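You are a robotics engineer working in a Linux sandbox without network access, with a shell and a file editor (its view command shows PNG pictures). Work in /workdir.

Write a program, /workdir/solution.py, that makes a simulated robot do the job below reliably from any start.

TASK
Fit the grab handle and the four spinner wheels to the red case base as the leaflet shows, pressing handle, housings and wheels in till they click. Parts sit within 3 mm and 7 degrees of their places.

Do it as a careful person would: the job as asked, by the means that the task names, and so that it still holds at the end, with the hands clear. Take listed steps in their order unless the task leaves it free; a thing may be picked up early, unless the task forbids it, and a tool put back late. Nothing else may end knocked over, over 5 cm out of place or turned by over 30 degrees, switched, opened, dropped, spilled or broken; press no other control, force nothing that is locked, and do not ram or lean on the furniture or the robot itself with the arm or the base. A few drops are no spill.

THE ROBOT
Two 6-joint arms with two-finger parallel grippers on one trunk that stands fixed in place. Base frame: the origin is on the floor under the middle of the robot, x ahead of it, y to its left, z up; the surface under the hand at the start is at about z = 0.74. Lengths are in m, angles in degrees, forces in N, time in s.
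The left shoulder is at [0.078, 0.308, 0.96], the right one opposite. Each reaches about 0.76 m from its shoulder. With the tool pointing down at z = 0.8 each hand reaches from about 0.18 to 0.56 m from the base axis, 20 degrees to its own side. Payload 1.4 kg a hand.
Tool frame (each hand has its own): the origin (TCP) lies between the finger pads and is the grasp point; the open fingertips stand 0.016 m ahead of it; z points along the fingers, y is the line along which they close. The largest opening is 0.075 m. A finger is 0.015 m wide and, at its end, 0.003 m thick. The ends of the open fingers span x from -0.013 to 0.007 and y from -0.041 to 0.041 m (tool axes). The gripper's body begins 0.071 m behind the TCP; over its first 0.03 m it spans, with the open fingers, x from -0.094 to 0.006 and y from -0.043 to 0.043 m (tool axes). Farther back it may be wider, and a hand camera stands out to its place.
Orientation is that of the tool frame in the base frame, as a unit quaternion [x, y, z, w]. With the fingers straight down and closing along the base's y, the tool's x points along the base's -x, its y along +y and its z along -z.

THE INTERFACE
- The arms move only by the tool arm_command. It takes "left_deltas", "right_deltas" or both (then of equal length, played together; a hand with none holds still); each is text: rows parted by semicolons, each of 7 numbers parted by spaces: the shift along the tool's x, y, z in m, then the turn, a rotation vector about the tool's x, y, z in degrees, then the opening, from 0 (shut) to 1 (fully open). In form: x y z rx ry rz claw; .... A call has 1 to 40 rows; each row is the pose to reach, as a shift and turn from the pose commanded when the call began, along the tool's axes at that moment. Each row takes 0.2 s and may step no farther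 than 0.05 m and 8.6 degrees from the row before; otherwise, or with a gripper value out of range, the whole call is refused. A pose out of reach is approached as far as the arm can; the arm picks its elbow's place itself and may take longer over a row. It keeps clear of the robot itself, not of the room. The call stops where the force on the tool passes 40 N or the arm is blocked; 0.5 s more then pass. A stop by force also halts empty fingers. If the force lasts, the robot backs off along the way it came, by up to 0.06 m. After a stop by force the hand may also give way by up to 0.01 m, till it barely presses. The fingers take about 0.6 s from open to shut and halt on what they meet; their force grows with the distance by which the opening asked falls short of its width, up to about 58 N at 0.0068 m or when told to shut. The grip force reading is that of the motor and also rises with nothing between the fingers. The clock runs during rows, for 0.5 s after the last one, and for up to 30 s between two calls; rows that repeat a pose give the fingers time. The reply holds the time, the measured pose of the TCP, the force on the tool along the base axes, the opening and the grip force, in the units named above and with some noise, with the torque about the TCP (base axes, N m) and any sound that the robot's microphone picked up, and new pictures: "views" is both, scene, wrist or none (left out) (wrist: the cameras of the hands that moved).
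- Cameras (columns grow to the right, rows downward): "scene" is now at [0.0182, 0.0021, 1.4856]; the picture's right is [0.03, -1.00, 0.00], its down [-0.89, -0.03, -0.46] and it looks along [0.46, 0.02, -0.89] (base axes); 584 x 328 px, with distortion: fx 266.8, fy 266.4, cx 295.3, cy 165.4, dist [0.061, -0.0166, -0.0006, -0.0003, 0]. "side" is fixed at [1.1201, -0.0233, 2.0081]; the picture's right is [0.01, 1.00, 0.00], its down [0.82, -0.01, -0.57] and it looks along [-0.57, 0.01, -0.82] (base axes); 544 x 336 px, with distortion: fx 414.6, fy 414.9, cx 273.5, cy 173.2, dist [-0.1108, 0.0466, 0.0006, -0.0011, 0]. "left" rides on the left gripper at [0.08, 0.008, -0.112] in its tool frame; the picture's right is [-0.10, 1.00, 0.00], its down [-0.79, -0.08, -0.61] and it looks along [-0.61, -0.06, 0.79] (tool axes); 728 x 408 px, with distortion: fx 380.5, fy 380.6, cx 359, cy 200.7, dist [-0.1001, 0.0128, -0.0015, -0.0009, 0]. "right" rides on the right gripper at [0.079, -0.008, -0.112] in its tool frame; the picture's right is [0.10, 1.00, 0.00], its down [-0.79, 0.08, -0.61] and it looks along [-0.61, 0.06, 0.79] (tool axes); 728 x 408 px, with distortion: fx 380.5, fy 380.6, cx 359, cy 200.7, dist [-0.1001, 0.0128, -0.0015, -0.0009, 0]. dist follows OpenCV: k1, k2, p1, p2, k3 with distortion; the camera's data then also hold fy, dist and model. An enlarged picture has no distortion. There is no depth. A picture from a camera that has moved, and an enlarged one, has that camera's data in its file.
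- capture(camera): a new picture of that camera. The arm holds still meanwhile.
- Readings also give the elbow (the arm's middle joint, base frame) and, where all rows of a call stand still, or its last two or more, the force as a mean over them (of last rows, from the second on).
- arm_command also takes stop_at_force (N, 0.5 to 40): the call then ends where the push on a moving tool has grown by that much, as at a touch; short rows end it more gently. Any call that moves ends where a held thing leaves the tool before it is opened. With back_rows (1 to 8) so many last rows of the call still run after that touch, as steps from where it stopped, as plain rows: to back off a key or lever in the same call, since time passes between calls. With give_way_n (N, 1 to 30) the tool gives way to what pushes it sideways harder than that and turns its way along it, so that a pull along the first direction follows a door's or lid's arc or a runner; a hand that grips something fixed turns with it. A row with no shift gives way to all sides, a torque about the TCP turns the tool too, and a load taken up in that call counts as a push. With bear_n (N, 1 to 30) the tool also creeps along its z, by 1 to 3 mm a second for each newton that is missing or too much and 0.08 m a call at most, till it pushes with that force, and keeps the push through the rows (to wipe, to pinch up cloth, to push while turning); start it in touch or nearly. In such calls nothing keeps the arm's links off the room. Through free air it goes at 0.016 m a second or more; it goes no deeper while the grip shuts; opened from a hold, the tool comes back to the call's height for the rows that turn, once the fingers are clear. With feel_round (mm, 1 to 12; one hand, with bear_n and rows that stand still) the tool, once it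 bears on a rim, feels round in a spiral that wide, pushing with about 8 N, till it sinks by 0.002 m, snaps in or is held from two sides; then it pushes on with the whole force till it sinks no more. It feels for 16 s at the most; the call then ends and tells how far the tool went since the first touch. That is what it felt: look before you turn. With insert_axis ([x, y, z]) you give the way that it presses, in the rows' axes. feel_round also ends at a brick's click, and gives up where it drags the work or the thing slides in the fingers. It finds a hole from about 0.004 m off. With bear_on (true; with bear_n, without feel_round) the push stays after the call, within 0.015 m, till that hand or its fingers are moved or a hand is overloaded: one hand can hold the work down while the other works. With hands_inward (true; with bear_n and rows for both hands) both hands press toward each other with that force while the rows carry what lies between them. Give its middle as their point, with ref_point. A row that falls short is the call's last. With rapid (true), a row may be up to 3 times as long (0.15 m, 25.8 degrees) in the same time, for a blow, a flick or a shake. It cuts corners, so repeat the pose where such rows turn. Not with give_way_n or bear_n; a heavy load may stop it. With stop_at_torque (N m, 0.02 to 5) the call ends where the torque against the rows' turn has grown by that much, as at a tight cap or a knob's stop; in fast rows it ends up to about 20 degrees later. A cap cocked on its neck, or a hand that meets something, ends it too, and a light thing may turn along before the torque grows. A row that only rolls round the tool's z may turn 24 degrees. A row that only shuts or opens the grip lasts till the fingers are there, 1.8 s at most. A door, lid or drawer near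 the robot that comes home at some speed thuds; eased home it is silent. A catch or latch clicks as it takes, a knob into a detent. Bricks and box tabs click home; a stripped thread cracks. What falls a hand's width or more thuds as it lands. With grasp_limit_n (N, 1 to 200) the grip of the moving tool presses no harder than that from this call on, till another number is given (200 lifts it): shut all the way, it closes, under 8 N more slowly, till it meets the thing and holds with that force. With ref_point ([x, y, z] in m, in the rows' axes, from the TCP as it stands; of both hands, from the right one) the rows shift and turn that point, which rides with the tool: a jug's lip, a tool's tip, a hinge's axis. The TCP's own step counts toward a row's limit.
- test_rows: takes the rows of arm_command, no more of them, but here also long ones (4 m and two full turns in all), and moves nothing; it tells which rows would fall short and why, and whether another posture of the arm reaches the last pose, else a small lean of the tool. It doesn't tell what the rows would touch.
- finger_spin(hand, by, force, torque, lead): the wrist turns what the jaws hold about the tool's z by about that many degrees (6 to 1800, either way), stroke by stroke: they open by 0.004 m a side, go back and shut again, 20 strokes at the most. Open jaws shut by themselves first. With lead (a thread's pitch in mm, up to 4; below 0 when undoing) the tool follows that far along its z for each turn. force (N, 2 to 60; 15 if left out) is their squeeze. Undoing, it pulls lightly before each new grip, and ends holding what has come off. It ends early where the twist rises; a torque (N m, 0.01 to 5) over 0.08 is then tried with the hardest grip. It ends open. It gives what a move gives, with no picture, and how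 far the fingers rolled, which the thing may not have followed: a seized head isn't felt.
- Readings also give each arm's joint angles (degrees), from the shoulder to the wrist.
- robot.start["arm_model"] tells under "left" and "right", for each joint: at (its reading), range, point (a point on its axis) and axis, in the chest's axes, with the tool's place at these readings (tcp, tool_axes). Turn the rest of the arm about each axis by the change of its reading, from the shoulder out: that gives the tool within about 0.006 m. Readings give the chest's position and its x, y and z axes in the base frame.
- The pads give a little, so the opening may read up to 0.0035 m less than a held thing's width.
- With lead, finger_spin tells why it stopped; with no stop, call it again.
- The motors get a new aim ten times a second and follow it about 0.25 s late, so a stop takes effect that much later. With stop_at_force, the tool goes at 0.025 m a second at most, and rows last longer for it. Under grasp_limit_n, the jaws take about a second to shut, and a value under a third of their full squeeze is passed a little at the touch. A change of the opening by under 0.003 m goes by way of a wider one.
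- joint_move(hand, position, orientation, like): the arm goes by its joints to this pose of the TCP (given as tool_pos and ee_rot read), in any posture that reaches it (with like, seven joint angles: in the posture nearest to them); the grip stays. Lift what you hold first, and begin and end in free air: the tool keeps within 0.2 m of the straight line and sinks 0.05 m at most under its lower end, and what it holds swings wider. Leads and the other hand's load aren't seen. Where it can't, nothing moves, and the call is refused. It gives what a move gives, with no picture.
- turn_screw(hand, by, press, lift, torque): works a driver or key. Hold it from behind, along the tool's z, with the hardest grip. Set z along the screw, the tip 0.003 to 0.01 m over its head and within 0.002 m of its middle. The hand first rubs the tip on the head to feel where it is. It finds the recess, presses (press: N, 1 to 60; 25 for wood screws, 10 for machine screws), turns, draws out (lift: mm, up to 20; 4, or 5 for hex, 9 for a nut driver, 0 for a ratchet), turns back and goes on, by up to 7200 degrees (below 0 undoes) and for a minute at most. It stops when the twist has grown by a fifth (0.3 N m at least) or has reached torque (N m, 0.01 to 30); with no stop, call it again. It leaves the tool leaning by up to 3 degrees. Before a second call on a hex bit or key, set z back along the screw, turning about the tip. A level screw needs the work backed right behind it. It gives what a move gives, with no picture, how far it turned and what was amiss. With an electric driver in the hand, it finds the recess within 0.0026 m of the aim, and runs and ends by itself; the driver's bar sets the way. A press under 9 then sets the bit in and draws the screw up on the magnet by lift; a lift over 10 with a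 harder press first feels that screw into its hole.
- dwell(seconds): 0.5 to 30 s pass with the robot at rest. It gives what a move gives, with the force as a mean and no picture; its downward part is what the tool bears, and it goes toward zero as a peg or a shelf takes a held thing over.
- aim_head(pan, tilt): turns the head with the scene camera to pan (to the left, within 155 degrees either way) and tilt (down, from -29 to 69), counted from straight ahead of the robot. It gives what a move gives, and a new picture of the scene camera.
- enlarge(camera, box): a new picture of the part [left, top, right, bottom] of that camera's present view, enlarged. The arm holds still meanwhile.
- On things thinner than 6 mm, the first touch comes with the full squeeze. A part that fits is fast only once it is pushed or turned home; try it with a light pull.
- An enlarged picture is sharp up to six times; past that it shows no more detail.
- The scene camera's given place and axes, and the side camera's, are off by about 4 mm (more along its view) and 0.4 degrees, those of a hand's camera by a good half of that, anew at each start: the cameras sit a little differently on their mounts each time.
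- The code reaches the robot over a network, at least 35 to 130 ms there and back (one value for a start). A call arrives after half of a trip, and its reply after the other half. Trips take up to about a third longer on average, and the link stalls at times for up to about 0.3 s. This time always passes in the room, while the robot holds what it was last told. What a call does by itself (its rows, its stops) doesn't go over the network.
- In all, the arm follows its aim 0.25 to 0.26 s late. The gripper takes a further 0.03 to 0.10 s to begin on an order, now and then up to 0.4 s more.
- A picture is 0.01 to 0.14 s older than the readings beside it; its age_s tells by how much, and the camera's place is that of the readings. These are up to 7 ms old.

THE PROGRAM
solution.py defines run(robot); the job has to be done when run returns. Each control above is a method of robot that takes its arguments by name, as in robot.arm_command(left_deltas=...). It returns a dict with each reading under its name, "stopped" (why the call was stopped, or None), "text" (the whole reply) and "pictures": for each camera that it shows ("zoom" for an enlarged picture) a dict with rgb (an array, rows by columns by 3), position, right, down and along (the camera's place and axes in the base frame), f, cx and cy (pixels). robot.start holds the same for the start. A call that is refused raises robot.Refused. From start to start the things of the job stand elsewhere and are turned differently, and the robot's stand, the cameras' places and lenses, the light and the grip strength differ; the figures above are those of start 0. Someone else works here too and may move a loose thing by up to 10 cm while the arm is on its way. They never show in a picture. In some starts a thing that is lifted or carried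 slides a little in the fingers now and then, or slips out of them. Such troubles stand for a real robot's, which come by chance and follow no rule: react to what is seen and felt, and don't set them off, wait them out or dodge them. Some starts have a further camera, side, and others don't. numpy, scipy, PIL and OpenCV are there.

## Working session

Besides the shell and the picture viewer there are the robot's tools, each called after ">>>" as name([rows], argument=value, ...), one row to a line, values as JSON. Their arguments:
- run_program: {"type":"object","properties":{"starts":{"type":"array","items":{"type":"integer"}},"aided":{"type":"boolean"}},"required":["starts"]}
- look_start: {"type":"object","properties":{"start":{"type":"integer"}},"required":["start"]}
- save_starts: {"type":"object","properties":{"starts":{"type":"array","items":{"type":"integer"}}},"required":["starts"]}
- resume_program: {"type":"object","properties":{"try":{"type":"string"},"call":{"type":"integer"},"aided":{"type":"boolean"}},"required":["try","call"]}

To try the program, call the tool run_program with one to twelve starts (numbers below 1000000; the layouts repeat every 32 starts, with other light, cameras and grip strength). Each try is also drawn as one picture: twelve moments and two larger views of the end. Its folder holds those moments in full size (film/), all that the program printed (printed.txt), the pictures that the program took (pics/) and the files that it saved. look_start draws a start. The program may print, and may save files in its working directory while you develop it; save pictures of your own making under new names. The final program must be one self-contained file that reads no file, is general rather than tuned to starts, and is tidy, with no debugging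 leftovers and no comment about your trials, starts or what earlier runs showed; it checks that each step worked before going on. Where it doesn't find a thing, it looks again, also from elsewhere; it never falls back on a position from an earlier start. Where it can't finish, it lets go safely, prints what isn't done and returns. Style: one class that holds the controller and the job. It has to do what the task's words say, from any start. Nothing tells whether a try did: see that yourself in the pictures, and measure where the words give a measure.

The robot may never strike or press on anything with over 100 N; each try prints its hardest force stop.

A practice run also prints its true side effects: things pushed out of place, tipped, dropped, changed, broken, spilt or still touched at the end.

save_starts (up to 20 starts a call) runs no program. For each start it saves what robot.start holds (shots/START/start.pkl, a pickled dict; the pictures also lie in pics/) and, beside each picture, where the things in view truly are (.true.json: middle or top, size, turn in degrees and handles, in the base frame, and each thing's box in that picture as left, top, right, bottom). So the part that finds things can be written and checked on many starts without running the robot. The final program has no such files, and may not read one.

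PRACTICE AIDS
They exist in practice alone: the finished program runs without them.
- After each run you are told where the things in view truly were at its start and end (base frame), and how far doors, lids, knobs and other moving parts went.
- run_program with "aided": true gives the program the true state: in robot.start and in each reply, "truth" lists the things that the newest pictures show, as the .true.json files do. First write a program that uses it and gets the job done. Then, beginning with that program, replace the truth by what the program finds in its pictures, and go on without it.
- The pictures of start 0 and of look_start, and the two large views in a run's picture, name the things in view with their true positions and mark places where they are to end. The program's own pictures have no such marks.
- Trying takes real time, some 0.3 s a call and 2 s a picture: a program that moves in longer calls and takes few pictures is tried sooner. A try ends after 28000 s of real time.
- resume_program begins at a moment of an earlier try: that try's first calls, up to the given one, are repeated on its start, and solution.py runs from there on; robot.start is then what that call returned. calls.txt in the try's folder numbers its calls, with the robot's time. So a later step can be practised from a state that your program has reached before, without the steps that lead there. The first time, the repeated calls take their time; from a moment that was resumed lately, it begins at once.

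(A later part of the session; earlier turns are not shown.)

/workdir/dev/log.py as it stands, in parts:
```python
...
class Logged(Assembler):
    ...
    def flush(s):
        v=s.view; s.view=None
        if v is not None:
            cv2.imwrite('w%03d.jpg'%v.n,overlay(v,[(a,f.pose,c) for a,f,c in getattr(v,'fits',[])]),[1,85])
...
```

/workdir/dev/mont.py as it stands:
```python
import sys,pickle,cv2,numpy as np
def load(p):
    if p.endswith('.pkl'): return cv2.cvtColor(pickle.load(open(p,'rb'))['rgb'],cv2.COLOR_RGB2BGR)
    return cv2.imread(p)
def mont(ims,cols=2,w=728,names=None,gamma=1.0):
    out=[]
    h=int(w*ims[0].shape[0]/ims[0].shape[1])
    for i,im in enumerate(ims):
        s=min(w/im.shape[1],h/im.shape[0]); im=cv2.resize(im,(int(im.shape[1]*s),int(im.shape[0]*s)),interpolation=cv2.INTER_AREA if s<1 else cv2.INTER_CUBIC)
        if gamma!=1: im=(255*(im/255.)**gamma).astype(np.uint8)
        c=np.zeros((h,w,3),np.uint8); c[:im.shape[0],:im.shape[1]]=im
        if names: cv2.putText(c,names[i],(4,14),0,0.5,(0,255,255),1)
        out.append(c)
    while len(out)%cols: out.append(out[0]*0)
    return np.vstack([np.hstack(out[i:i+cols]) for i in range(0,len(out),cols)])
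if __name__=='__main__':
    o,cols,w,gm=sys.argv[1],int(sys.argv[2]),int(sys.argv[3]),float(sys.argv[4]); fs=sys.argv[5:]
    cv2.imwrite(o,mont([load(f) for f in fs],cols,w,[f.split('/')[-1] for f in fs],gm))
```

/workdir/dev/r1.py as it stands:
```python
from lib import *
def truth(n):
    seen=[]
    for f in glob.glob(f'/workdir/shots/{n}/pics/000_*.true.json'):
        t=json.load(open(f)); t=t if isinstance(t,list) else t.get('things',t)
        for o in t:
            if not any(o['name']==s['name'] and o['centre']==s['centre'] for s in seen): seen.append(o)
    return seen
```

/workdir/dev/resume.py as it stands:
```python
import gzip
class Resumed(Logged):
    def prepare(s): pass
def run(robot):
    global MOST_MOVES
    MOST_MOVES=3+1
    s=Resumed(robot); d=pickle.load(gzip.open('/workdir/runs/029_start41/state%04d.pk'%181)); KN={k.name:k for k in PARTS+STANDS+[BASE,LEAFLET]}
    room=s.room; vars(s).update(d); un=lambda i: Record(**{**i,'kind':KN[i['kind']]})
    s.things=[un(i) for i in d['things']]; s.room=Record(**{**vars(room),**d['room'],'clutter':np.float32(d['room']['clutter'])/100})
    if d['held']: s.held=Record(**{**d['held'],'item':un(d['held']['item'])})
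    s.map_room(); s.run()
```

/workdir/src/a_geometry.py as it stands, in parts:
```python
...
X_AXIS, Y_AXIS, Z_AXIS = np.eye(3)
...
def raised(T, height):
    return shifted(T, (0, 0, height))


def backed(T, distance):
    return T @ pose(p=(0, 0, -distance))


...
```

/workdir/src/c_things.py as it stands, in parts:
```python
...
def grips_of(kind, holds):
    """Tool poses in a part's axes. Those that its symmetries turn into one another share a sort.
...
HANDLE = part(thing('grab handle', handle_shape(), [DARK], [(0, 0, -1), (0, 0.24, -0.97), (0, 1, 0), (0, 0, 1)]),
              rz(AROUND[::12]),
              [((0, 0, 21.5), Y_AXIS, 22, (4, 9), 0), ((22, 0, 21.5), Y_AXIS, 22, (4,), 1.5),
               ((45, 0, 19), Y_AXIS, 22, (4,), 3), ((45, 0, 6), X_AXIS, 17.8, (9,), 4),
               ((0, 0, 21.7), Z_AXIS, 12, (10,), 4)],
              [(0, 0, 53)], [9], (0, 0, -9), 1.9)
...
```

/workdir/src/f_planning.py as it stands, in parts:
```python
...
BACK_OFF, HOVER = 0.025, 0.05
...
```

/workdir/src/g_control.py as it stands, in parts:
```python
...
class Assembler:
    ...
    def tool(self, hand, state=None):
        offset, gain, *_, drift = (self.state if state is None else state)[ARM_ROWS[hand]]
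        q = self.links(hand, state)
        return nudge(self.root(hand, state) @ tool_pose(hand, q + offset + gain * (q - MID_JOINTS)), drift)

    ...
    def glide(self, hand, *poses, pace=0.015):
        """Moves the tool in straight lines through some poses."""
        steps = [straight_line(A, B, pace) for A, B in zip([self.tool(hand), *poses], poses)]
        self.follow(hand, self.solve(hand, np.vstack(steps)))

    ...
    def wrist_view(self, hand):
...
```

```bash
cd /workdir; cat runs/036_start25/log.txt | cut -c1-220 | head -150; ls runs/036_start25
```

```text
SURVEY s001 call 11 clock 9 real 40 cpu 11 (+9.8) missing [] ba0.52 le0.78 st0.67 st0.64 ho0.67 ho0.63 ho0.63 ho0.59 wh0.46 ha0.45 wh0.44 wh0.43 wh0.40 fo0.44 fo0.44 fo0.39 fo0.38
 look w002 call 13 left [-29  10  96  54  -4  10]
   fingers 0.67 n291 [ 3.5 -0.2 -5.8  0.5 -0.1  0.5]
   base 0.59 n1041 tool corr [ 6.3 11.  -4.6  0.4  0.7 -0.8]
 look w003 call 15 left [-43  26  85  53  14 -40]
   base 0.61 n966 tool corr [ 2.  -1.   1.7  0.5 -0.4  0.1]
 look w004 call 17 left [-25  30  78  59 -15  49]
   base 0.60 n953 tool corr [-2.2 -1.3  0.9  0.2  0.3  0.4]
 look w005 call 21 right [ 24   7 100  55   6 -15]
   fingers 0.68 n282 [-2.5 -1.5  1.1 -0.3 -0.2  0.1]
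   base 0.62 n1039 tool corr [-8.8  8.3 -0.5 -0.9 -1.6 -0.7]
 look w006 call 23 right [ 36  20  93  52 -13  35]
   base 0.61 n992 tool corr [-0.7 -2.2  2.4  0.1  0.1  0.1]
 look w007 call 25 right [ 17  28  81  62  16 -56]
   base 0.60 n945 tool corr [-0.1 -0.2 -0.2 -0.1 -0.  -0. ]
LABEL -0.85 yaw 93
SURVEY s008 call 33 clock 55 real 75 cpu 17 (+1.2) missing [] ba0.51 le0.78 st0.67 st0.63 ho0.67 ho0.63 ho0.63 ho0.60 wh0.45 ha0.45 wh0.46 wh0.44 wh0.38 fo0.41 fo0.44 fo0.37 fo0.37
PLAN skew 0 grab handle right (0.255 -0.247 0.750) up 1 risk 0.9 tilt 31 cpu 0.2
 look w009 call 36 right [ -4  -6 147  42  29 -92]
   part 0.01 n219 [ 0.6  2.4 -0.2 -1.1  0.5 -4.1]
   part 0.05 n293 [ 1.5  9.1  0.7  2.9 -2.5  3.5]
   part 0.04 n313 [ 3.  13.7  0.3  3.5 -2.8  3.6]
   part 0.18 n361 [ -4.1 -21.3  -0.7  21.9   3.1   0.8]
   part 0.22 n359 [ 0.9 -9.3  0.4 22.3  7.1 -1.5]
   part 0.25 n340 [-0.3 -4.4  0.8 22.6  4.7 -0.2]
   part 0.25 n336 [-6.3 -8.6  2.8 22.7  2.1  1.3]
   part 0.00 n219 [-0.  -1.   0.1  0.1 -0.  -0.3]
   part 0.04 n288 [-3.1  9.5 -1.1 -9.7 -1.2 -0.1]
   ANEW grab handle [('(0.313 -0.266 0.753)', 0.0)]
SETBACK call 36 RuntimeError: the grab handle isn't where it was 
   opening 83.1 -> 75.1 call 38
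SURVEY s010 call 49 clock 78 real 103 cpu 23 (+2.3) missing [] ba0.51 le0.78 st0.67 st0.61 ho0.67 ho0.63 ho0.62 ho0.60 wh0.45 wh0.44 wh0.44 wh0.39 fo0.41 fo0.44 fo0.36 fo0.37 ha0.50
PLAN skew 0 grab handle right (0.326 -0.263 0.752) up 91 risk 21.1 tilt 14 cpu 2.8
 look w011 call 51 right [  8  15 123  47 -15  99]
   part 0.64 n364 [ 2.   1.5  2.7  1.3 -0.  -1. ]
   grip w12.0 open 26.0 tilt 15 [-2.6 -9.7 21.7]
 look w012 call 53 right [  8  21 127  36 -16 100]
   part 0.57 n423 [ 0.7  0.4  0.8 -0.4  0.  -0.3]
   trim 0.4 in 0
   trim 0.4 in 0
   opening 0.0 -> 11.1 call 55
 look w013 call 58 right [  7  18 125  41 -16  98]
   held 0.53 n370 [-0.1  0.5 -0.2 -0.5  0.1  0.4]
STATION (0.534 -0.480 0.751) table relay onward 5.5 tilt 77 call 58
 look w014 call 60 right [-40  56 112 -54  50  69]
   held 0.51 n371 [ 0.   0.2  0.   0.2  0.1 -0.1]
   trim 0.3 in 0
   opening 19.0 -> 19.2 call 64
SURVEY s015 call 73 clock 111 real 138 cpu 29 (+2.1) missing [] ba0.51 le0.78 st0.67 st0.63 ho0.67 ho0.63 ho0.63 ho0.59 wh0.44 wh0.44 wh0.44 wh0.40 fo0.42 fo0.43 fo0.36 fo0.37 ha0.51
PLAN skew 0 grab handle right (0.508 -0.498 0.751) up 90 risk 21.2 tilt 15 cpu 1.7
 look w016 call 75 right [-22  50  68  49  -4  11]
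   part 0.65 n363 [ 7.  -0.5  0.9 -1.1 -0.3 -0.4]
   grip w12.0 open 26.0 tilt 15 [-2.6 -9.7 21.7]
 look w017 call 77 right [-22  55  69  43  -5  10]
   part 0.60 n432 [-0.8 -0.4  0.1  0.1  0.   0.1]
   trim 0.7 in 0
   trim 0.7 in 0
   opening 0.0 -> 11.0 call 79
 look w018 call 82 right [-22  55  62  49  -5  10]
   held 0.62 n358 [-0.2  0.2 -0.4  0.2  0.1  0.2]
STATION (0.537 -0.480 0.751) table relay onward 5.6 tilt 76 call 82
 look w019 call 84 right [-40  56 112 -53  49  69]
   held 0.49 n362 [ 0.1 -0.   0.2 -0.1 -0.2 -0.3] | 0.50 n367 [-0. -0. -0.  0.  0.  0.] | 0.51 n369 [0.  0.  0.  0.2 0.  0. ]
   trim 0.9 in 1
   opening 19.0 -> 18.9 call 89
   HEARD thud call 91
SURVEY s020 call 98 clock 145 real 170 cpu 36 (+2.1) missing ['grab handle'] ba0.51 le0.78 st0.67 st0.61 ho0.67 ho0.63 ho0.62 ho0.59 wh0.44 wh0.43 wh0.43 wh0.40 fo0.41 fo0.44 fo0.38 fo0.35
 look w021 call 100 left [-23  30  97  23  -8  15]
   ANEW grab handle []
 look w022 call 102 left [-29   0 123  57   0  52]
   ANEW grab handle []
 look w023 call 106 right [ 45 -22 142  59 -31  85]
   ANEW grab handle []
 look w024 call 108 right [15 43 67 42 -9 14]
   ANEW grab handle []
 look w025 call 110 right [ 32  28  91  36 -16  29]
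   ANEW grab handle []
 look w026 call 112 right [  1   7 118  33 -21  37]
   ANEW grab handle []
 look w027 call 114 right [ 50  10 115  46 -12  50]
   ANEW grab handle []
 look w028 call 118 left [  8  -1 125  57   0 -31]
   ANEW grab handle []
 look w029 call 120 left [ 42  17 103  59   0 -38]
   ANEW grab handle []
 look w030 call 124 right [  9 -13 137  37 -23  46]
   ANEW grab handle []
 look w031 call 128 left [-28   4 132  17  14 -24]
   ANEW grab handle [('(0.342 0.080 0.753)', 0.0)]
SURVEY s032 call 136 clock 212 real 226 cpu 47 (+1.6) missing [] ba0.51 le0.78 st0.67 st0.61 ho0.67 ho0.63 ho0.63 ho0.60 wh0.45 wh0.44 wh0.44 wh0.39 fo0.41 fo0.45 fo0.40 fo0.36 ha0.00
PLAN skew 0 grab handle right (0.342 0.080 0.753) up 55 risk 42.4 tilt 35 cpu 31.4
 look w033 call 138 right [ 66  44  82  37 -32 -30]
   part 0.17 n348 [ 2.5  4.2  5.9 -6.6 -0.3 -1. ]
   part 0.18 n349 [ -2.4  -3.5  -8.1 -10.9   0.7   1.9]
   part 0.12 n384 [ 1.6 -2.4 -0.2  5.7  1.9 -0. ]
   part 0.14 n379 [ 8.2  3.2  6.8 -0.4 -1.4 -2.6]
   part 0.15 n377 [ -0.2   7.7   5.3 -13.2   0.8   6.5]
   part 0.19 n374 [ -0.9  13.2   8.6 -15.4   0.3   1.7]
   part 0.23 n286 [ 7.4  8.2 17.4 -0.4  1.2  3.3]
   part 0.25 n287 [ 3.2  6.5  7.5  0.5 -0.3 -3.7]
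   part 0.21 n313 [ 0.8  0.7 -1.9  0.8 -0.5 -4.3]
   ANEW grab handle []
 look w034 call 140 right [ 59   9 125  18 -11  17]
   ANEW grab handle []
SETBACK call 140 RuntimeError: the grab handle isn't where it was 
   opening 82.9 -> 74.9 call 142
SURVEY s035 call 152 clock 263 real 295 cpu 83 (+1.6) missing ['grab handle'] ba0.51 le0.78 st0.67 st0.61 ho0.67 ho0.62 ho0.60 wh0.46 wh0.44 wh0.38 fo0.41 fo0.45 fo0.37 fo0.38 ho0.63 wh0.43
 look w036 call 154 left [  1  48  65  42  19 -34]
   ANEW grab handle []
 look w037 call 156 left [-17  42  70  39   9 -15]
   ANEW grab handle []
 look w038 call 158 left [  3 -32 149  52 -10  42]
   ANEW grab handle []
 look w039 call 160 left [  1  17 105  54  15 -78]
   ANEW grab handle []
 look w040 call 164 right [ 24  16 116  19   7 -14]
   ANEW grab handle []
 look w041 call 168 left [-32  -1 137  23 -22  44]
   ANEW grab handle []
 look w042 call 172 right [-11  46  62  44   4  -9]
   ANEW grab handle []
 look w043 call 174 right [-94 -16 139  40  21 -49]
   ANEW grab handle []
 look w044 call 176 right [-20  46  71  37   8 -17]
   ANEW grab handle []
 look w045 call 178 right [ -8   7 129  20 -17  29]
   ANEW grab handle []
 look w046 call 182 left [-49  14 109  55  15 -89]
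   ANEW grab handle []
 look w047 call 186 right [ 10  11 114  56  14  91]
   ANEW grab handle []
SURVEY s048 call 194 clock 356 real 357 cpu 92 (+2.0) missing ['grab handle'] ba0.51 le0.78 st0.67 st0.61 ho0.67 ho0.63 ho0.59 wh0.45 wh0.44 wh0.40 fo0.41 fo0.45 fo0.38 fo0.38 ho0.63 wh0.44
SETBACK call 194 RuntimeError: no grab handle is in sight and within reach 
SURVEY s049 call 200 clock 356 real 363 cpu 94 (+1.3) missing ['grab handle'] ba0.51 le0.78 st0.67 st0.62 ho0.67 ho0.63 ho0.60 wh0.45 wh0.44 wh0.40 fo0.42 fo0.45 fo0.36 fo0.38 ho0.63 wh0.42
 look w050 call 202 left [20 32 74 59 -5 20]
   ANEW grab handle []
 look w051 call 204 left [-13   7 118  61  14  67]
   ANEW grab handle []
 look w052 call 206 left [  5  30  87  52 -10  44]
   ANEW grab handle []
 look w053 call 210 right [ 22  15 109  54  14 103]
   ANEW grab handle []
 look w054 call 214 left [ 31  -3 138  15   4  -7]
   ANEW grab handle []
 look w055 call 218 right [-17  -2 128  28 -13  21]
   ANEW grab handle []
 look w056 call 222 left [ 25 -18 140  39  24 -50]
   ANEW grab handle []
 look w057 call 226 right [ 1 28 92 32 -2  2]
   ANEW grab handle []
calls.txt
film
film.png
log.txt
pics
printed.txt
s001.jpg
s008.jpg
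s010.jpg
s015.jpg
s020.jpg
s032.jpg
s035.jpg
s048.jpg
s049.jpg
s062.jpg
s063.jpg
s072.jpg
s073.jpg
s086.jpg
s087.jpg
s100.jpg
s101.jpg
s114.jpg
s115.jpg
s128.jpg
s129.jpg
s142.jpg
s143.jpg
s156.jpg
s157.jpg
s169.jpg
s170.jpg
s183.jpg
s184.jpg
s196.jpg
s197.jpg
solution.py
state0011.pk
state0033.pk
state0049.pk
state0073.pk
state0098.pk
state0136.pk
state0152.pk
state0194.pk
state0200.pk
state0242.pk
state0248.pk
state0280.pk
state0286.pk
state0330.pk
state0336.pk
state0374.pk
state0380.pk
state0420.pk
state0426.pk
state0472.pk
state0478.pk
state0520.pk
state0526.pk
state0572.pk
state0578.pk
state0618.pk
state0624.pk
state0668.pk
state0674.pk
state0714.pk
state0720.pk
trace.txt
w002.jpg
w003.jpg
w004.jpg
w005.jpg
w006.jpg
w007.jpg
w009.jpg
w011.jpg
w012.jpg
w013.jpg
w014.jpg
w016.jpg
w017.jpg
w018.jpg
w019.jpg
w021.jpg
w022.jpg
w023.jpg
w024.jpg
w025.jpg
w026.jpg
w027.jpg
w028.jpg
w029.jpg
w030.jpg
w031.jpg
w033.jpg
w034.jpg
w036.jpg
w037.jpg
w038.jpg
w039.jpg
w040.jpg
w041.jpg
w042.jpg
w043.jpg
w044.jpg
w045.jpg
w046.jpg
w047.jpg
w050.jpg
w051.jpg
w052.jpg
w053.jpg
w054.jpg
w055.jpg
w056.jpg
w057.jpg
w058.jpg
w059.jpg
w060.jpg
w061.jpg
w064.jpg
w065.jpg
w066.jpg
w067.jpg
w068.jpg
w069.jpg
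w070.jpg
w071.jpg
w074.jpg
w075.jpg
w076.jpg
w077.jpg
w078.jpg
w079.jpg
w080.jpg
w081.jpg
w082.jpg
w083.jpg
w084.jpg
w085.jpg
w088.jpg
w089.jpg
w090.jpg
w091.jpg
w092.jpg
w093.jpg
w094.jpg
w095.jpg
w096.jpg
w097.jpg
w098.jpg
w099.jpg
w102.jpg
w103.jpg
w104.jpg
w105.jpg
w106.jpg
w107.jpg
w108.jpg
w109.jpg
w110.jpg
w111.jpg
w112.jpg
w113.jpg
w116.jpg
w117.jpg
w118.jpg
w119.jpg
w120.jpg
w121.jpg
w122.jpg
w123.jpg
w124.jpg
w125.jpg
w126.jpg
w127.jpg
w130.jpg
w131.jpg
w132.jpg
w133.jpg
w134.jpg
w135.jpg
w136.jpg
w137.jpg
w138.jpg
w139.jpg
w140.jpg
w141.jpg
w144.jpg
w145.jpg
w146.jpg
w147.jpg
w148.jpg
w149.jpg
w150.jpg
w151.jpg
w152.jpg
w153.jpg
w154.jpg
w155.jpg
w158.jpg
w159.jpg
w160.jpg
w161.jpg
w162.jpg
w163.jpg
w164.jpg
w165.jpg
w166.jpg
w167.jpg
w168.jpg
w171.jpg
w172.jpg
w173.jpg
w174.jpg
w175.jpg
w176.jpg
w177.jpg
w178.jpg
w179.jpg
w180.jpg
w181.jpg
w182.jpg
w185.jpg
w186.jpg
w187.jpg
w188.jpg
w189.jpg
w190.jpg
w191.jpg
w192.jpg
w193.jpg
w194.jpg
w195.jpg
w198.jpg
```

```bash
cd /workdir; cat dev/resume.sh; cat dev/build.py; cat dev/debug*.py 2>/dev/null | head -200; ls dev
```

```text
#!/bin/sh
# resume.sh run_start call [moves] : solution.py goes on from that dumped survey
cat > /workdir/dev/resume.py <<X
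import gzip
class Resumed(Logged):
    def prepare(s): pass
def run(robot):
    global MOST_MOVES
    MOST_MOVES=${3:-69}+1
    s=Resumed(robot); d=pickle.load(gzip.open('/workdir/runs/$1/state%04d.pk'%$2)); KN={k.name:k for k in PARTS+STANDS+[BASE,LEAFLET]}
    room=s.room; vars(s).update(d); un=lambda i: Record(**{**i,'kind':KN[i['kind']]})
    s.things=[un(i) for i in d['things']]; s.room=Record(**{**vars(room),**d['room'],'clutter':np.float32(d['room']['clutter'])/100})
    if d['held']: s.held=Record(**{**d['held'],'item':un(d['held']['item'])})
    s.map_room(); s.run()
X
python3 /workdir/dev/build.py debug resume
"""dev: build.py final -> solution.py is the real program; build.py debug [module] -> solution.py is a frozen copy plus the logging subclass"""
import glob,sys
code='\n\n'.join(open(f).read().rstrip('\n')+'\n' for f in sorted(glob.glob('/workdir/src/[a-z]_*.py')))
if sys.argv[1]=='debug': code+='\n\n'+''.join(open('/workdir/dev/%s.py'%m).read() for m in ['log']+sys.argv[2:])
open('/workdir/solution.py','w').write(code); compile(code,'solution.py','exec'); print(len(code.split('\n')),'lines')
__pycache__
a1.py
a2.py
a3.py
a4.py
a5.py
a6.py
a7.py
before.py
blind.py
both.sh
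brief.py
build.py
d1.py
d2.py
ed.py
final_034.py
forceodd.py
lib.py
lib2.py
log.py
lostbase.py
mont.py
old
only_prepare.py
p1.py
p2.py
p3.py
p4.py
p5.py
probe1.py
probe2.py
q1.py
q10.py
q11.py
q2.py
q3.py
q4.py
q5.py
q6.py
q7.py
q8.py
q9.py
r1.py
resume.py
resume.sh
snaps.py
span.sh
src_013
src_014
src_023
src_024
src_026
src_027
src_032
src_034
stats.py
t1.py
t2.py
unused.py
```

```bash
cd /workdir/runs/036_start25; python3 ../../dev/mont.py /tmp/m.png 3 520 1 w009.jpg w011.jpg w012.jpg w013.jpg w014.jpg w019.jpg; sed -n 55,100p calls.txt | cut -c1-200; cat ../../dev/log.py
```

```text
55 90.7 s arm_command
56 92.1 s arm_command
57 93.0 s arm_command
58 93.1 s enlarge
59 97.9 s arm_command
60 98.0 s enlarge
61 99.2 s arm_command
62 100.8 s arm_command
63 101.6 s arm_command
64 102.5 s arm_command
65 104.3 s arm_command
66 110.2 s arm_command
67 111.0 s joint_move
68 111.3 s enlarge
69 111.4 s enlarge
70 111.4 s enlarge
71 111.5 s enlarge
72 111.5 s enlarge
73 111.6 s enlarge
74 118.8 s arm_command
75 118.8 s enlarge
76 120.3 s arm_command
77 120.4 s enlarge
78 121.8 s arm_command
79 122.8 s arm_command
80 124.2 s arm_command
81 125.2 s arm_command
82 125.2 s enlarge
83 130.1 s arm_command
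84 130.2 s enlarge
85 133.0 s arm_command
86 133.8 s arm_command
87 135.2 s arm_command
88 135.9 s arm_command
89 136.9 s arm_command
90 138.7 s arm_command
91 144.5 s arm_command
92 145.3 s joint_move
93 145.3 s enlarge
94 145.4 s enlarge
95 145.5 s enlarge
96 145.5 s enlarge
97 145.6 s enlarge
98 145.7 s enlarge
99 152.4 s arm_command
100 152.5 s enlarge
import time, pickle, traceback
np.set_printoptions(precision=1, suppress=True, linewidth=200)
K6=np.r_[[1000]*3,[57.3]*3]
LOG=open('log.txt','a',buffering=1)
def say(*a): print(*a,file=LOG)
FITS=[]; TRACE=open('trace.txt','a',buffering=1)
_fit=fit_shape
def fit_shape(view,shape,guess,cover,screens=(),passes=3):
    f=_fit(view,shape,guess,cover,screens,passes); f.count=len(edge_samples(view,shape,f.pose,screens).edge) if passes>3 else 0
    if passes>3: view.__dict__.setdefault('fits',[]).append((shape,f,screens)); FITS.append((f,guess))
    return f
def overlay(view,items):
    im=(255*(cv2.cvtColor(view.rgb,cv2.COLOR_RGB2BGR)/255.)**.7).astype(np.uint8)
    for k,(shape,T,sc) in enumerate(items):
        s=edge_samples(view,shape,T,sc,spacing=4.0,most=3000)
        if len(s.edge):
            p=np.rint(edge_lines(view,shape,T,s)[0]).astype(int); im[p[:,1],p[:,0]]=[(0,255,255),(255,255,0),(255,0,255)][k%3]
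    return im
def short(T): return '(%.3f %.3f %.3f)'%tuple(T[:3,3])
def tilt_of(T): return np.arccos(np.clip(-T[2,2],-1,1))/DEG
class Logged(Assembler):
    n=0; view=None; calls=0; t0=time.time()
    def call(s,control,**k):
        s.calls+=1; r=super().call(control,**k)
        if r.get('heard'): say('   HEARD',r['heard'],'call',s.calls)
        if r.get('stopped'): say('   STOPPED',r['stopped'],'call',s.calls)
        for l in r['text'].split('\n'):
            if not l.startswith(('left_','right_','chest','clock','head pan','heard','stopped')) and 'allow a turn' not in l and 'stops so far' not in l and control=='arm_command': say('   TEXT call',s.calls,l[:200])
        return r
    def flush(s):
        v=s.view; s.view=None
        if v is not None:
            cv2.imwrite('w%03d.jpg'%v.n,overlay(v,[(a,f.pose,c) for a,f,c in getattr(v,'fits',[])]),[1,85])
    def wrist_view(s,h):
        s.flush(); v=super().wrist_view(h); s.n+=1; v.n=s.n; v.call=s.calls; s.view=v
        say(' look w%03d call %d'%(s.n,s.calls),h,np.rint(s.joints(h)/DEG).astype(int)); return v
    def report(s,tag):
        say('   %s'%tag,' | '.join('%.2f n%d %s'%(f.support,f.count,twist_to(g,f.pose)*K6) for f,g in FITS)); FITS.clear()
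    def see_base(s,v,*a):
        t0=inv(s.base())@s.tool(v.hand); r=super().see_base(v,*a); n=len(FITS); say('   base %.2f n%d %stool corr'%(FITS[-1][0].support,FITS[-1][0].count,'try%d '%n*(n>1)),twist_to(t0,inv(s.base())@s.tool(v.hand))*K6); FITS.clear(); return r
    def see_fingers(s,v): r=super().see_fingers(v); s.report('fingers'); return r
    def see_held(s,v):
        try: return super().see_held(v)
        finally: s.report('held')
    def see_part(s,*a): r=super().see_part(*a); s.report('part'); return r
    def trim(s,h,T,p,slack,tries=4):
        c=s.calls; e=super().trim(h,T,p,slack,tries); now=s.tool(h)
        say('   trim %.1f in %d'%(e,s.calls-c),*([np.r_[apply(now,p)-apply(T,p),rotvec(now[:3,:3]@T[:3,:3].T)]*K6,'lag',(s.aim[h]-s.joints(h))/DEG,s.reading[h+'_contact_force']] if e>3 else [])); return e
    def follow(s,h,goals):
        super().follow(h,goals); print(s.calls,h[0],*np.round(np.r_[goals[-1],s.aim[h],s.joints(h),s.links(h)]/DEG,2),file=TRACE)
    def press(s,h,p,F): say('   press',F); return super().press(h,p,F)
    def off_seat(s,seat): o=super().off_seat(seat); say('   off',o*K6); return o
    def set_opening(s,h,o): super().set_opening(h,o); say('   opening %.1f -> %.1f call %d'%(o*1e3,s.reading[h+'_width']*1e3,s.calls))
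    def survey(s):
        s.flush(); t=time.process_time(); v=super().survey(); s.n+=1
        say('SURVEY s%03d call %d clock %.0f real %.0f cpu %.0f (+%.1f)'%(s.n,s.calls,s.reading['clock'],time.time()-s.t0,time.process_time(),time.process_time()-t),'missing',[k.name for k in PARTS+STANDS+[LEAFLET] for _ in range(s.missing(k))],
            ' '.join('%s%.2f'%(i.kind.name.split()[-1][:2],i.quality) for i in s.things if i.seat is None))
        cv2.imwrite('s%03d.jpg'%s.n,overlay(v,[(i.kind.shape,inv(v.pose)@s.place(i),()) for i in s.things]),[1,85])
        s.dump(); return v
    def dump(s):
        d=dict(vars(s)); [d.pop(k,0) for k in ('robot','view','reading','troubles')]
        pack=lambda i: {**vars(i),'kind':i.kind.name}
        d['things']=[pack(i) for i in s.things]; d['room']={**vars(s.room),'field':None,'clutter':np.uint8(s.room.clutter*100+.5)}
        d['held']=s.held and {**vars(s.held),'item':pack(s.held.item)}; d.pop('truth',0); d['maps']={}
        import gzip; pickle.dump(d,gzip.open('state%04d.pk'%s.calls,'wb',1))
    def plan(s,kind):
        t=time.process_time(); p=super().plan(kind)
        return s.tell(p,t,'PLAN')
    def plan_rescue(s): t=time.process_time(); return s.tell(super().plan_rescue(),t,'PLAN RESCUE')
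    def tell(s,p,t,tag):
        if p and p.action==s.push: say(tag,'skew 77 %s %s %s up 0 risk %.1f tilt %.0f'%(p.item.kind.name,p.hand,short(p.item.pose),p.risk,tilt_of(p.stance)),'shift',p.shift*1e3)
        elif p: kind=p.item.kind; say(tag,'skew %s'%(('%.0f,%.0f,%.0f'%tuple(p.skew/DEG) if p.skew[:2].any() else '%.0f'%(p.skew[2]/DEG)) if p.action==s.carry else 99),'%s %s %s up %.0f risk %.1f tilt %.0f cpu %.1f'%(kind.name,p.hand,short(s.place(p.item)),np.arccos(np.clip(s.place(p.item)[2,2],-1,1))/DEG,p.risk,tilt_of(s.place(p.item)@p.grip),time.process_time()-t))
        return p
    def choose_grip(s,plan,T):
        g,w,o=super().choose_grip(plan,T); say('   grip w%.1f open %.1f tilt %.0f'%(w*1e3,o*1e3,tilt_of(T@g)),g[:3,3]*1e3); return g,w,o
    def choose_station(s,st):
        c=super().choose_station(st)
        if c: say('STATION',short(c[0].pose),'table' if c[0].seat is None else 'seat','final' if c[0].final else 'relay','onward %.1f tilt %.0f call %d'%(c[0].onward,tilt_of(c[0].pose@c[1]@inv(s.held.grip)),s.calls))
        return c
    def settle(s,seat,sw): item=s.held.item; super().settle(seat,sw); say('CHECKED',item.kind.name,'done' if s.fitted(item) else 'not done','swivel %.1f'%(s.swivel_of(item)/DEG),s.clicks)
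    def audit(s,v):
        b=[(id(i),i.kind.name) for i in s.seated()]; sw=s.swivels.copy(); super().audit(v); a=[(id(i),i.kind.name) for i in s.seated()]
        if a!=b or (sw!=s.swivels).any(): say('AUDIT lost',[x[1] for x in b if x not in a],'gained',[x[1] for x in a if x not in b],(s.swivels-sw)/DEG)
    def search_in(s,v,p,k): r=super().search_in(v,p,k); say('   ANEW',k.name,[(short(i.pose),round(i.quality,2)) for i in s.things if i.kind is k and i.seat is None]); return r
    def face_label(s): say('LABEL %.2f'%s.label,'yaw %.0f'%(np.arctan2(s.base()[1,0],s.base()[0,0])/DEG)); super().face_label()
    def recover(s):
        tb=traceback.format_exc().strip(); say('SETBACK call',s.calls,tb.split('\n')[-1],'' if 'RuntimeError' in tb else '\n'+tb); s.flush(); super().recover()
    def finish(s): super().finish(); s.flush(); say('END clock %.0f real %.0f cpu %.0f'%(s.reading['clock'],time.time()-s.t0,time.process_time()))
def run(robot): Logged(robot).run()
```

View /tmp/m.png

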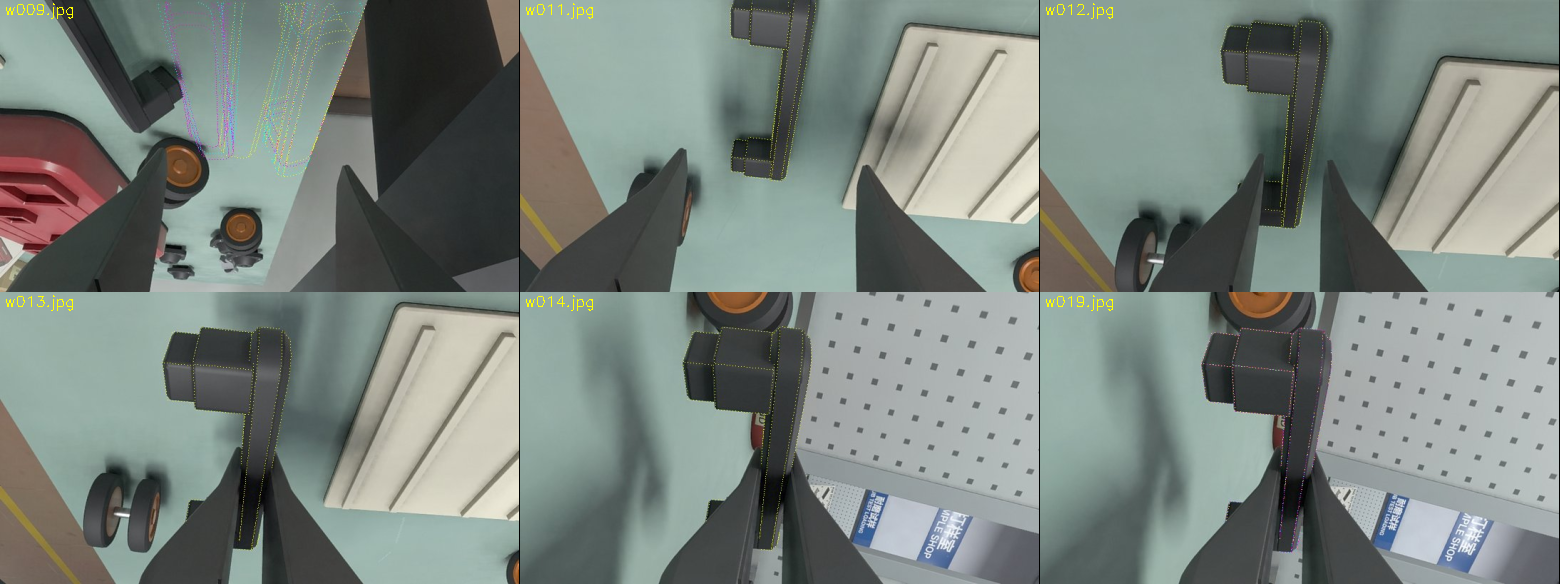

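```bash
cd /workdir; cat dev/lib2.py; cat dev/q10.py; cat dev/ed.py; cat dev/q11.py
```

```text
"""dev: offline Assembler from a dumped state"""
import sys; sys.path.insert(0,'/workdir/dev')
from r1 import *
import gzip
KN={k.name:k for k in PARTS+STANDS+[BASE,LEAFLET]}
def restore(path,s=None):
    d=pickle.load(gzip.open(path)); s=s or Assembler.__new__(Assembler); vars(s).update(d)
    un=lambda i: Record(**{**i,'kind':KN[i['kind']]})
    s.things=[un(i) for i in d['things']]; s.room=Record(**{**d['room'],'clutter':np.float32(d['room']['clutter'])/100})
    if d['held']: s.held=Record(**{**d['held'],'item':un(d['held']['item'])})
    s.clicks=d.get('clicks',np.zeros(5,int)); s.swivels=d.get('swivels',np.zeros(5)); c=s.room.clutter; c[(MAP_PLACES[...,0]<0.172)&(c<0.15)]=0; c[np.all(np.abs(MAP_PLACES[..., :2]) < PLATE_CORNER[:2] + 10 * MM, axis=2)]=0.14; s.maps={}; s.rescues=d.get('rescues',8); s.setbacks=d.get('setbacks',0); s.map_room(); return s
def state_of(n):
    if n==15: return '/workdir/runs/023_start15/state0079.pk'
    if n in (3,8,9,10,11,12,13,14): return sorted(glob.glob('/workdir/runs/019_start%d/state*.pk'%n))[1+(n==11)]
    return sorted(glob.glob('/workdir/runs/012_start%d/state*.pk'%n if n else '/workdir/runs/011_start0/state0033.pk'))[-1]
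def picture(run,name):
    j=json.load(open(f'{run}/pics/{name}.json')); j['rgb']=cv2.cvtColor(cv2.imread(f'{run}/pics/{name}.png'),cv2.COLOR_BGR2RGB); return j
def tilt_of(T): return np.arccos(np.clip(-T[2,2],-1,1))/DEG
def wrist_pics(run):
    """look number -> picture name"""
    import re
    names=[f[:-5] for f in sorted(glob.glob(run+'/pics/*_zoom.json'),key=lambda f:int(f.split('/')[-1].split('_')[0])) if json.load(open(f))['position'][2]<1.4]
    looks=[int(m) for m in re.findall(r' look w(\d+)',open(run+'/log.txt').read())]
    return dict(zip(looks,[n.split('/')[-1] for n in names]))
def head_views(run):
    """(state path, function that makes the view) for each survey"""
    names=[f[:-5].split('/')[-1] for f in sorted(glob.glob(run+'/pics/*_zoom.json'),key=lambda f:int(f.split('/')[-1].split('_')[0])) if json.load(open(f))['position'][2]>1.4]
    out=[]
    for k,p in enumerate(sorted(glob.glob(run+'/state*.pk'))):
        six=names[6*k:6*k+6]
        def make(six=six):
            v=make_view(joined([picture(run,n) for n in six],HEAD_FIELD)); prepare_search(v,np.any([arm_mask(v,h,PARKED[h]) for h in SIDE],axis=0)); return v
        out.append((p,make))
    return out
from lib2 import *
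import time,re
for run in sys.argv[1:]:
    run='/workdir/runs/'+run; L=open(run+'/log.txt').read().split('\n')
    for k,l in enumerate(L):
        m=re.match(r'SURVEY s\d+ call (\d+)',l)
        if not m: continue
        n=L[k+1]; m2=re.match(r'PLAN( RESCUE)? skew (\S+) .* risk (\S+) tilt \d+( cpu \S+)?',n)
        if not m2 or float(m2[3])<12: continue
        s=restore(run+'/state%04d.pk'%int(m[1])); t=time.time()
        p=s.plan_rescue() if m2[1] else s.plan(s.due())
        print(run[-11:],m[1],n[5:],'=>',p and (p.action.__name__,p.item.kind.name[-4:],p.hand,getattr(p,'skew',np.zeros(3))/DEG,'risk %.1f way_in %.1f'%(p.risk,getattr(p,'way_in',0))),'%.0fs'%(time.time()-t),flush=True)
"""dev: sub(letter, old, new) edits a source piece"""
import glob
def path(c): return glob.glob('/workdir/src/%s_*.py'%c)[0] if len(c)==1 else c
def sub(c,a,b,n=1):
    f=path(c); s=open(f).read(); assert a in s,(f,a); assert n==0 or s.count(a)==1,(f,a,s.count(a)); open(f,'w').write(s.replace(a,b))
def between(c,a,b,new):
    f=path(c); s=open(f).read(); i=s.index(a); j=s.index(b,i+1) if b else len(s); open(f,'w').write(s[:i]+new+s[j:])
"""Monte Carlo: is there a way to get at a part that lies anywhere?"""
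from lib2 import *
import time
rng=np.random.default_rng(int(sys.argv[1])); t0=time.time(); n=0; bad=[]
runs=sorted(glob.glob('/workdir/runs/03[25]_start*'))
while time.time()-t0<float(sys.argv[2]):
    run=runs[rng.integers(len(runs))]; states=sorted(glob.glob(run+'/state*.pk')); p=states[1]; s=restore(p)
    if s.held: continue
    for _ in range(6):
        items=s.loose(); item=items[rng.integers(len(items))]; k=item.kind; old=item.pose
        room=Record(**vars(s.map_room(leaving=item)))
        for _ in range(500):
            side=1 if k in (HOUSING,FORK) else -1
            spot=np.array([rng.uniform(0.195,0.745),s.base()[1,3]+side*rng.uniform(-0.1,0.5),TABLE_Z])
            T=shifted(k.rests[rng.choice(len(k.rests[:5])) if k is FORK else 0,rng.integers(24)],spot)
            if clearance(room.field,apply(T,k.points[::10])).min()>0.012 and np.hypot(spot[0]-0.06,abs(spot[1])-0.3)<0.70 and abs(spot[1])<0.62: break
        item.pose=T; n+=1
        best=lambda skews: min((s.ways_in(item,SIDE,v)+k.grips.risks).min() for v in skews)
        r0=best(SKEWS[:1])
        if r0>25:
            r1=best(SKEWS); r2=best(MOST_ODD_SKEW*rng.uniform(-1,1,(100,3))) if r1>30 else np.nan
            r3=s.plan_push(item,s.room_with(s.placed(lambda o:o is not item))).risk if r1>30 else np.nan
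            if r1>30:
                lf=[i for i in s.things if i.kind is LEAFLET]
                print(run[-11:],k.name,spot[:2],'base',s.base()[:2,3],'leaf',lf[0].pose[:2,3] if lf else '','straight %.0f skew %.0f odd %.0f push %.0f'%(r0,r1,r2,r3),flush=True)
        item.pose=old
print('tried',n)
```

```bash
cd /workdir; grep -l "grab handle.* up [4-9][0-9]\|grab handle.* up 1[0-9][0-9]" runs/*/log.txt | head -20; grep -h "grab handle.* up [4-9][0-9]\|grab handle.* up 1[0-9][0-9]" runs/*/log.txt | head -30; echo; grep -H "isn't where it was" runs/03*/log.txt | cut -c1-150 | head -40
```

```text
runs/025_start15/log.txt
runs/036_start25/log.txt
PLAN skew 0 grab handle right (0.450 -0.367 0.752) up 88 risk 19.7 tilt 3 cpu 1.2
PLAN skew 0 grab handle right (0.326 -0.263 0.752) up 91 risk 21.1 tilt 14 cpu 2.8
PLAN skew 0 grab handle right (0.508 -0.498 0.751) up 90 risk 21.2 tilt 15 cpu 1.7
PLAN skew 0 grab handle right (0.342 0.080 0.753) up 55 risk 42.4 tilt 35 cpu 31.4

runs/030_start41/log.txt:SETBACK call 231 RuntimeError: the swivel housing isn't where it was 
runs/031_start48/log.txt:SETBACK call 97 RuntimeError: the swivel housing isn't where it was 
runs/031_start48/log.txt:SETBACK call 489 RuntimeError: the wheel fork isn't where it was 
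runs/031_start48/log.txt:SETBACK call 503 RuntimeError: the wheel fork isn't where it was 
runs/031_start49/log.txt:SETBACK call 182 RuntimeError: the swivel housing isn't where it was 
runs/031_start51/log.txt:SETBACK call 586 RuntimeError: the wheel fork isn't where it was 
runs/031_start52/log.txt:SETBACK call 107 RuntimeError: the swivel housing isn't where it was 
runs/031_start52/log.txt:SETBACK call 525 RuntimeError: the wheel fork isn't where it was 
runs/031_start52/log.txt:SETBACK call 881 RuntimeError: the wheel fork isn't where it was 
runs/031_start85/log.txt:SETBACK call 375 RuntimeError: the wheel fork isn't where it was 
runs/031_start85/log.txt:SETBACK call 389 RuntimeError: the wheel fork isn't where it was 
runs/031_start85/log.txt:SETBACK call 405 RuntimeError: the wheel fork isn't where it was 
runs/032_start41/log.txt:SETBACK call 412 RuntimeError: the base isn't where it was 
runs/032_start52/log.txt:SETBACK call 720 RuntimeError: the twin wheel isn't where it was 
runs/032_start82/log.txt:SETBACK call 195 RuntimeError: the swivel housing isn't where it was 
runs/033_start3/log.txt:SETBACK call 49 RuntimeError: the twin wheel isn't where it was 
runs/035_start29/log.txt:SETBACK call 610 RuntimeError: the twin wheel isn't where it was 
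runs/035_start31/log.txt:SETBACK call 478 RuntimeError: the wheel fork isn't where it was 
runs/035_start31/log.txt:SETBACK call 494 RuntimeError: the wheel fork isn't where it was 
runs/035_start63/log.txt:SETBACK call 447 RuntimeError: the wheel fork isn't where it was 
runs/036_start15/log.txt:SETBACK call 139 RuntimeError: the swivel housing isn't where it was 
runs/036_start25/log.txt:SETBACK call 36 RuntimeError: the grab handle isn't where it was 
runs/036_start25/log.txt:SETBACK call 140 RuntimeError: the grab handle isn't where it was 
runs/036_start29/log.txt:SETBACK call 507 RuntimeError: the twin wheel isn't where it was 
runs/036_start52/log.txt:SETBACK call 104 RuntimeError: the swivel housing isn't where it was 
```

```bash
cd /workdir; grep -n -A22 "grab handle.* up 88" runs/025_start15/log.txt | cut -c1-170; cat > dev/q12.py <<'X'
from lib2 import *
import time
def show(holds):
    g=grips_of(HANDLE,holds); out=set()
    for T,w in zip(g.poses,g.widths):
        z=T[:3,2]; out.add((round(np.degrees(np.arctan2(abs(z[1]),-z[2]))), 'camera '+('up' if T[2,0]>0 else 'down')))
    print(holds,sorted(o for o in out if o[0]<130))
for m in [(45,0,6),(45,3,5),(45,4,4),(45,5,5),(45,5,3),(45,6,4)]:
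    for d in (9,11,12):
        try: show([(m,X_AXIS,17.8,(d,),4)])
        except Exception as e: print(m,d,e)
for m in [(45,0,-4.5),(45,3,-4.5)]:
    for d in (9,11,12):
        try: show([(m,X_AXIS,13.8,(d,),4)])
        except Exception as e: print(m,d,e)
X
cd dev; python3 q12.py
```

```text
2:PLAN skew 0 grab handle right (0.450 -0.367 0.752) up 88 risk 19.7 tilt 3 cpu 1.2
3- look w024 call 87 right [ -5  37  88  57   2 -51]
4-   part 0.64 n390 [ 5.5  0.6 -3.4 -2.3 -0.1  2.1]
5-   grip w12.0 open 26.0 tilt 1 [ -0.  -10.   21.7]
6- look w025 call 89 right [ -4  43  91  48  -1 -49]
7-   part 0.63 n457 [ 0.3  0.4 -0.3  0.2  0.   0.3]
8-   trim 0.6 in 0
9-   trim 0.6 in 0
10-   opening 0.0 -> 11.0 call 91
11- look w026 call 94 right [ -4  41  89  52   0 -49]
12-   held 0.63 n376 [ 0.  -0.7  0.6 -1.1  0.  -0.1]
13-STATION (0.529 -0.390 0.751) table relay onward 5.5 tilt 77 call 94
14- look w027 call 96 right [-32  55 115 -52  58  67]
15-   held 0.54 n373 [ 0.   0.  -0.   0.2 -0.  -0.3]
16-   trim 0.2 in 0
17-   opening 19.0 -> 18.7 call 100
18-SURVEY s028 call 109 clock 166 real 94 cpu 9 (+2.7) missing [] ba0.51 le0.75 st0.65 st0.59 ho0.60 ho0.59 ho0.57 ho0.55 wh0.48 wh0.44 wh0.44 wh0.43 fo0.48 fo0.40 fo0.36
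19-PLAN skew 0 grab handle right (0.519 -0.398 0.750) up 1 risk 0.2 tilt 14 cpu 0.2
20- look w029 call 111 right [-12  47  69  57 -11  49]
21-   part 0.68 n312 [ 1.2 -8.   0.3 -0.3  1.5  0.3]
22-   grip w22.0 open 36.0 tilt 16 [ 1.   0.  25.4]
23- look w030 call 113 right [-11  51  72  49 -13  50]
24-   part 0.22 n360 [-0.8  6.  -2.5 -2.   2.  -0.5]
[((45, 0, 6), array([1., 0., 0.]), 17.8, (9,), 4)] [(90, 'camera up')]
[((45, 0, 6), array([1., 0., 0.]), 17.8, (11,), 4)] [(90, 'camera up'), (105, 'camera up'), (120, 'camera down'), (120, 'camera up')]
[((45, 0, 6), array([1., 0., 0.]), 17.8, (12,), 4)] [(90, 'camera up'), (105, 'camera up'), (120, 'camera down'), (120, 'camera up')]
[((45, 3, 5), array([1., 0., 0.]), 17.8, (9,), 4)] [(75, 'camera up'), (90, 'camera up'), (105, 'camera up'), (120, 'camera down')]
[((45, 3, 5), array([1., 0., 0.]), 17.8, (11,), 4)] [(75, 'camera up'), (90, 'camera up'), (105, 'camera up'), (120, 'camera down'), (120, 'camera up')]
[((45, 3, 5), array([1., 0., 0.]), 17.8, (12,), 4)] [(75, 'camera up'), (90, 'camera up'), (105, 'camera down'), (105, 'camera up'), (120, 'camera down'), (120, 'camera up')]
[((45, 4, 4), array([1., 0., 0.]), 17.8, (9,), 4)] [(75, 'camera up'), (90, 'camera up'), (105, 'camera up'), (120, 'camera down'), (120, 'camera up')]
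[((45, 4, 4), array([1., 0., 0.]), 17.8, (11,), 4)] [(75, 'camera up'), (90, 'camera up'), (105, 'camera down'), (105, 'camera up'), (120, 'camera down'), (120, 'camera up')]
[((45, 4, 4), array([1., 0., 0.]), 17.8, (12,), 4)] [(75, 'camera up'), (90, 'camera up'), (105, 'camera down'), (105, 'camera up'), (120, 'camera down'), (120, 'camera up')]
[((45, 5, 5), array([1., 0., 0.]), 17.8, (9,), 4)] [(75, 'camera up'), (90, 'camera up'), (105, 'camera up'), (120, 'camera down')]
[((45, 5, 5), array([1., 0., 0.]), 17.8, (11,), 4)] [(75, 'camera up'), (90, 'camera up'), (105, 'camera down'), (105, 'camera up'), (120, 'camera down'), (120, 'camera up')]
[((45, 5, 5), array([1., 0., 0.]), 17.8, (12,), 4)] [(75, 'camera up'), (90, 'camera up'), (105, 'camera down'), (105, 'camera up'), (120, 'camera down'), (120, 'camera up')]
[((45, 5, 3), array([1., 0., 0.]), 17.8, (9,), 4)] [(60, 'camera up'), (75, 'camera up'), (90, 'camera up'), (105, 'camera down'), (105, 'camera up'), (120, 'camera down'), (120, 'camera up')]
[((45, 5, 3), array([1., 0., 0.]), 17.8, (11,), 4)] [(60, 'camera up'), (75, 'camera up'), (90, 'camera up'), (105, 'camera down'), (105, 'camera up'), (120, 'camera down'), (120, 'camera up')]
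[((45, 5, 3), array([1., 0., 0.]), 17.8, (12,), 4)] [(60, 'camera up'), (75, 'camera up'), (90, 'camera down'), (90, 'camera up'), (105, 'camera down'), (105, 'camera up'), (120, 'camera down'), (120, 'camera up')]
[((45, 6, 4), array([1., 0., 0.]), 17.8, (9,), 4)] [(60, 'camera up'), (75, 'camera up'), (90, 'camera up'), (105, 'camera down'), (105, 'camera up'), (120, 'camera down'), (120, 'camera up')]
[((45, 6, 4), array([1., 0., 0.]), 17.8, (11,), 4)] [(60, 'camera up'), (75, 'camera up'), (90, 'camera up'), (105, 'camera down'), (105, 'camera up'), (120, 'camera down'), (120, 'camera up')]
[((45, 6, 4), array([1., 0., 0.]), 17.8, (12,), 4)] [(60, 'camera up'), (75, 'camera up'), (90, 'camera up'), (105, 'camera down'), (105, 'camera up'), (120, 'camera down'), (120, 'camera up')]
(45, 0, -4.5) 9 not enough values to unpack (expected 4, got 0)
(45, 0, -4.5) 11 not enough values to unpack (expected 4, got 0)
(45, 0, -4.5) 12 not enough values to unpack (expected 4, got 0)
(45, 3, -4.5) 9 not enough values to unpack (expected 4, got 0)
(45, 3, -4.5) 11 not enough values to unpack (expected 4, got 0)
(45, 3, -4.5) 12 not enough values to unpack (expected 4, got 0)
```

```bash
cd /workdir; sh dev/resume.sh 036_start25 49 1; cat > dev/peek.py <<'X'
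def _peek_withdraw(s,hand):
    s.wrist_view(hand); back=backed(s.tool(hand),BACK_OFF)
    s.glide(hand,back,pace=0.01); s.wrist_view(hand)
    s.glide(hand,raised(back,HOVER/2),pace=0.01); s.wrist_view(hand); s.flush()
Logged.withdraw=_peek_withdraw
X
sed -i 's/MOST_MOVES=1+1/MOST_MOVES=1/' dev/resume.py; python3 dev/build.py debug peek resume
```

```text
2216 lines
2221 lines
```

>>> resume_program(try="036_start25", call=49)

```text
start 25: the program ran to its end; ended at 111 s after 28 calls; force stops 0; side effects: none; picture: runs/037_start25/film.png
truly, at the start (base frame, m): red case base middle [0.469, -0.028, 0.767], turned -88.0 degrees; wheel fork middle [0.611, 0.353, 0.754], turned 89.0 degrees; wheel fork middle [0.283, 0.277, 0.753], turned -51.0 degrees; wheel fork middle [0.467, 0.363, 0.754], turned 132.0 degrees; wheel fork middle [0.591, 0.277, 0.754], turned 89.0 degrees; swivel housing middle [0.386, 0.217, 0.754], turned -14.0 degrees; twin wheel middle [0.313, -0.139, 0.765], turned 61.0 degrees; swivel housing middle [0.254, 0.205, 0.754], turned -17.0 degrees; twin wheel middle [0.261, -0.367, 0.765], turned -8.0 degrees; swivel housing middle [0.276, 0.114, 0.754], turned 72.0 degrees; twin wheel middle [0.603, -0.425, 0.765], turned 164.0 degrees; swivel housing middle [0.396, 0.398, 0.754], turned -177.0 degrees; twin wheel middle [0.257, 0.011, 0.765], turned 93.0 degrees; grab handle middle [0.252, -0.258, 0.758], turned 87.0 degrees; wheel stand middle [0.475, -0.3, 0.745], turned -90.0 degrees; fork stand middle [0.5, 0.255, 0.752], turned -90.0 degrees
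truly, at the end (base frame, m): red case base middle [0.469, -0.028, 0.767], turned -88.0 degrees; wheel fork middle [0.611, 0.353, 0.754], turned 89.0 degrees; wheel fork middle [0.283, 0.277, 0.753], turned -51.0 degrees; wheel fork middle [0.467, 0.363, 0.754], turned 132.0 degrees; wheel fork middle [0.591, 0.277, 0.754], turned 89.0 degrees; swivel housing middle [0.386, 0.217, 0.754], turned -14.0 degrees; twin wheel middle [0.313, -0.139, 0.765], turned 61.0 degrees; swivel housing middle [0.254, 0.205, 0.754], turned -17.0 degrees; twin wheel middle [0.261, -0.367, 0.765], turned -8.0 degrees; swivel housing middle [0.276, 0.114, 0.754], turned 72.0 degrees; twin wheel middle [0.603, -0.425, 0.765], turned 164.0 degrees; swivel housing middle [0.396, 0.398, 0.754], turned -177.0 degrees; twin wheel middle [0.257, 0.011, 0.765], turned 93.0 degrees; grab handle middle [0.512, -0.505, 0.751], turned 144.0 degrees
Not fitted: 1 x grab handle, 4 x swivel housing, 4 x wheel fork, 4 x twin wheel
```

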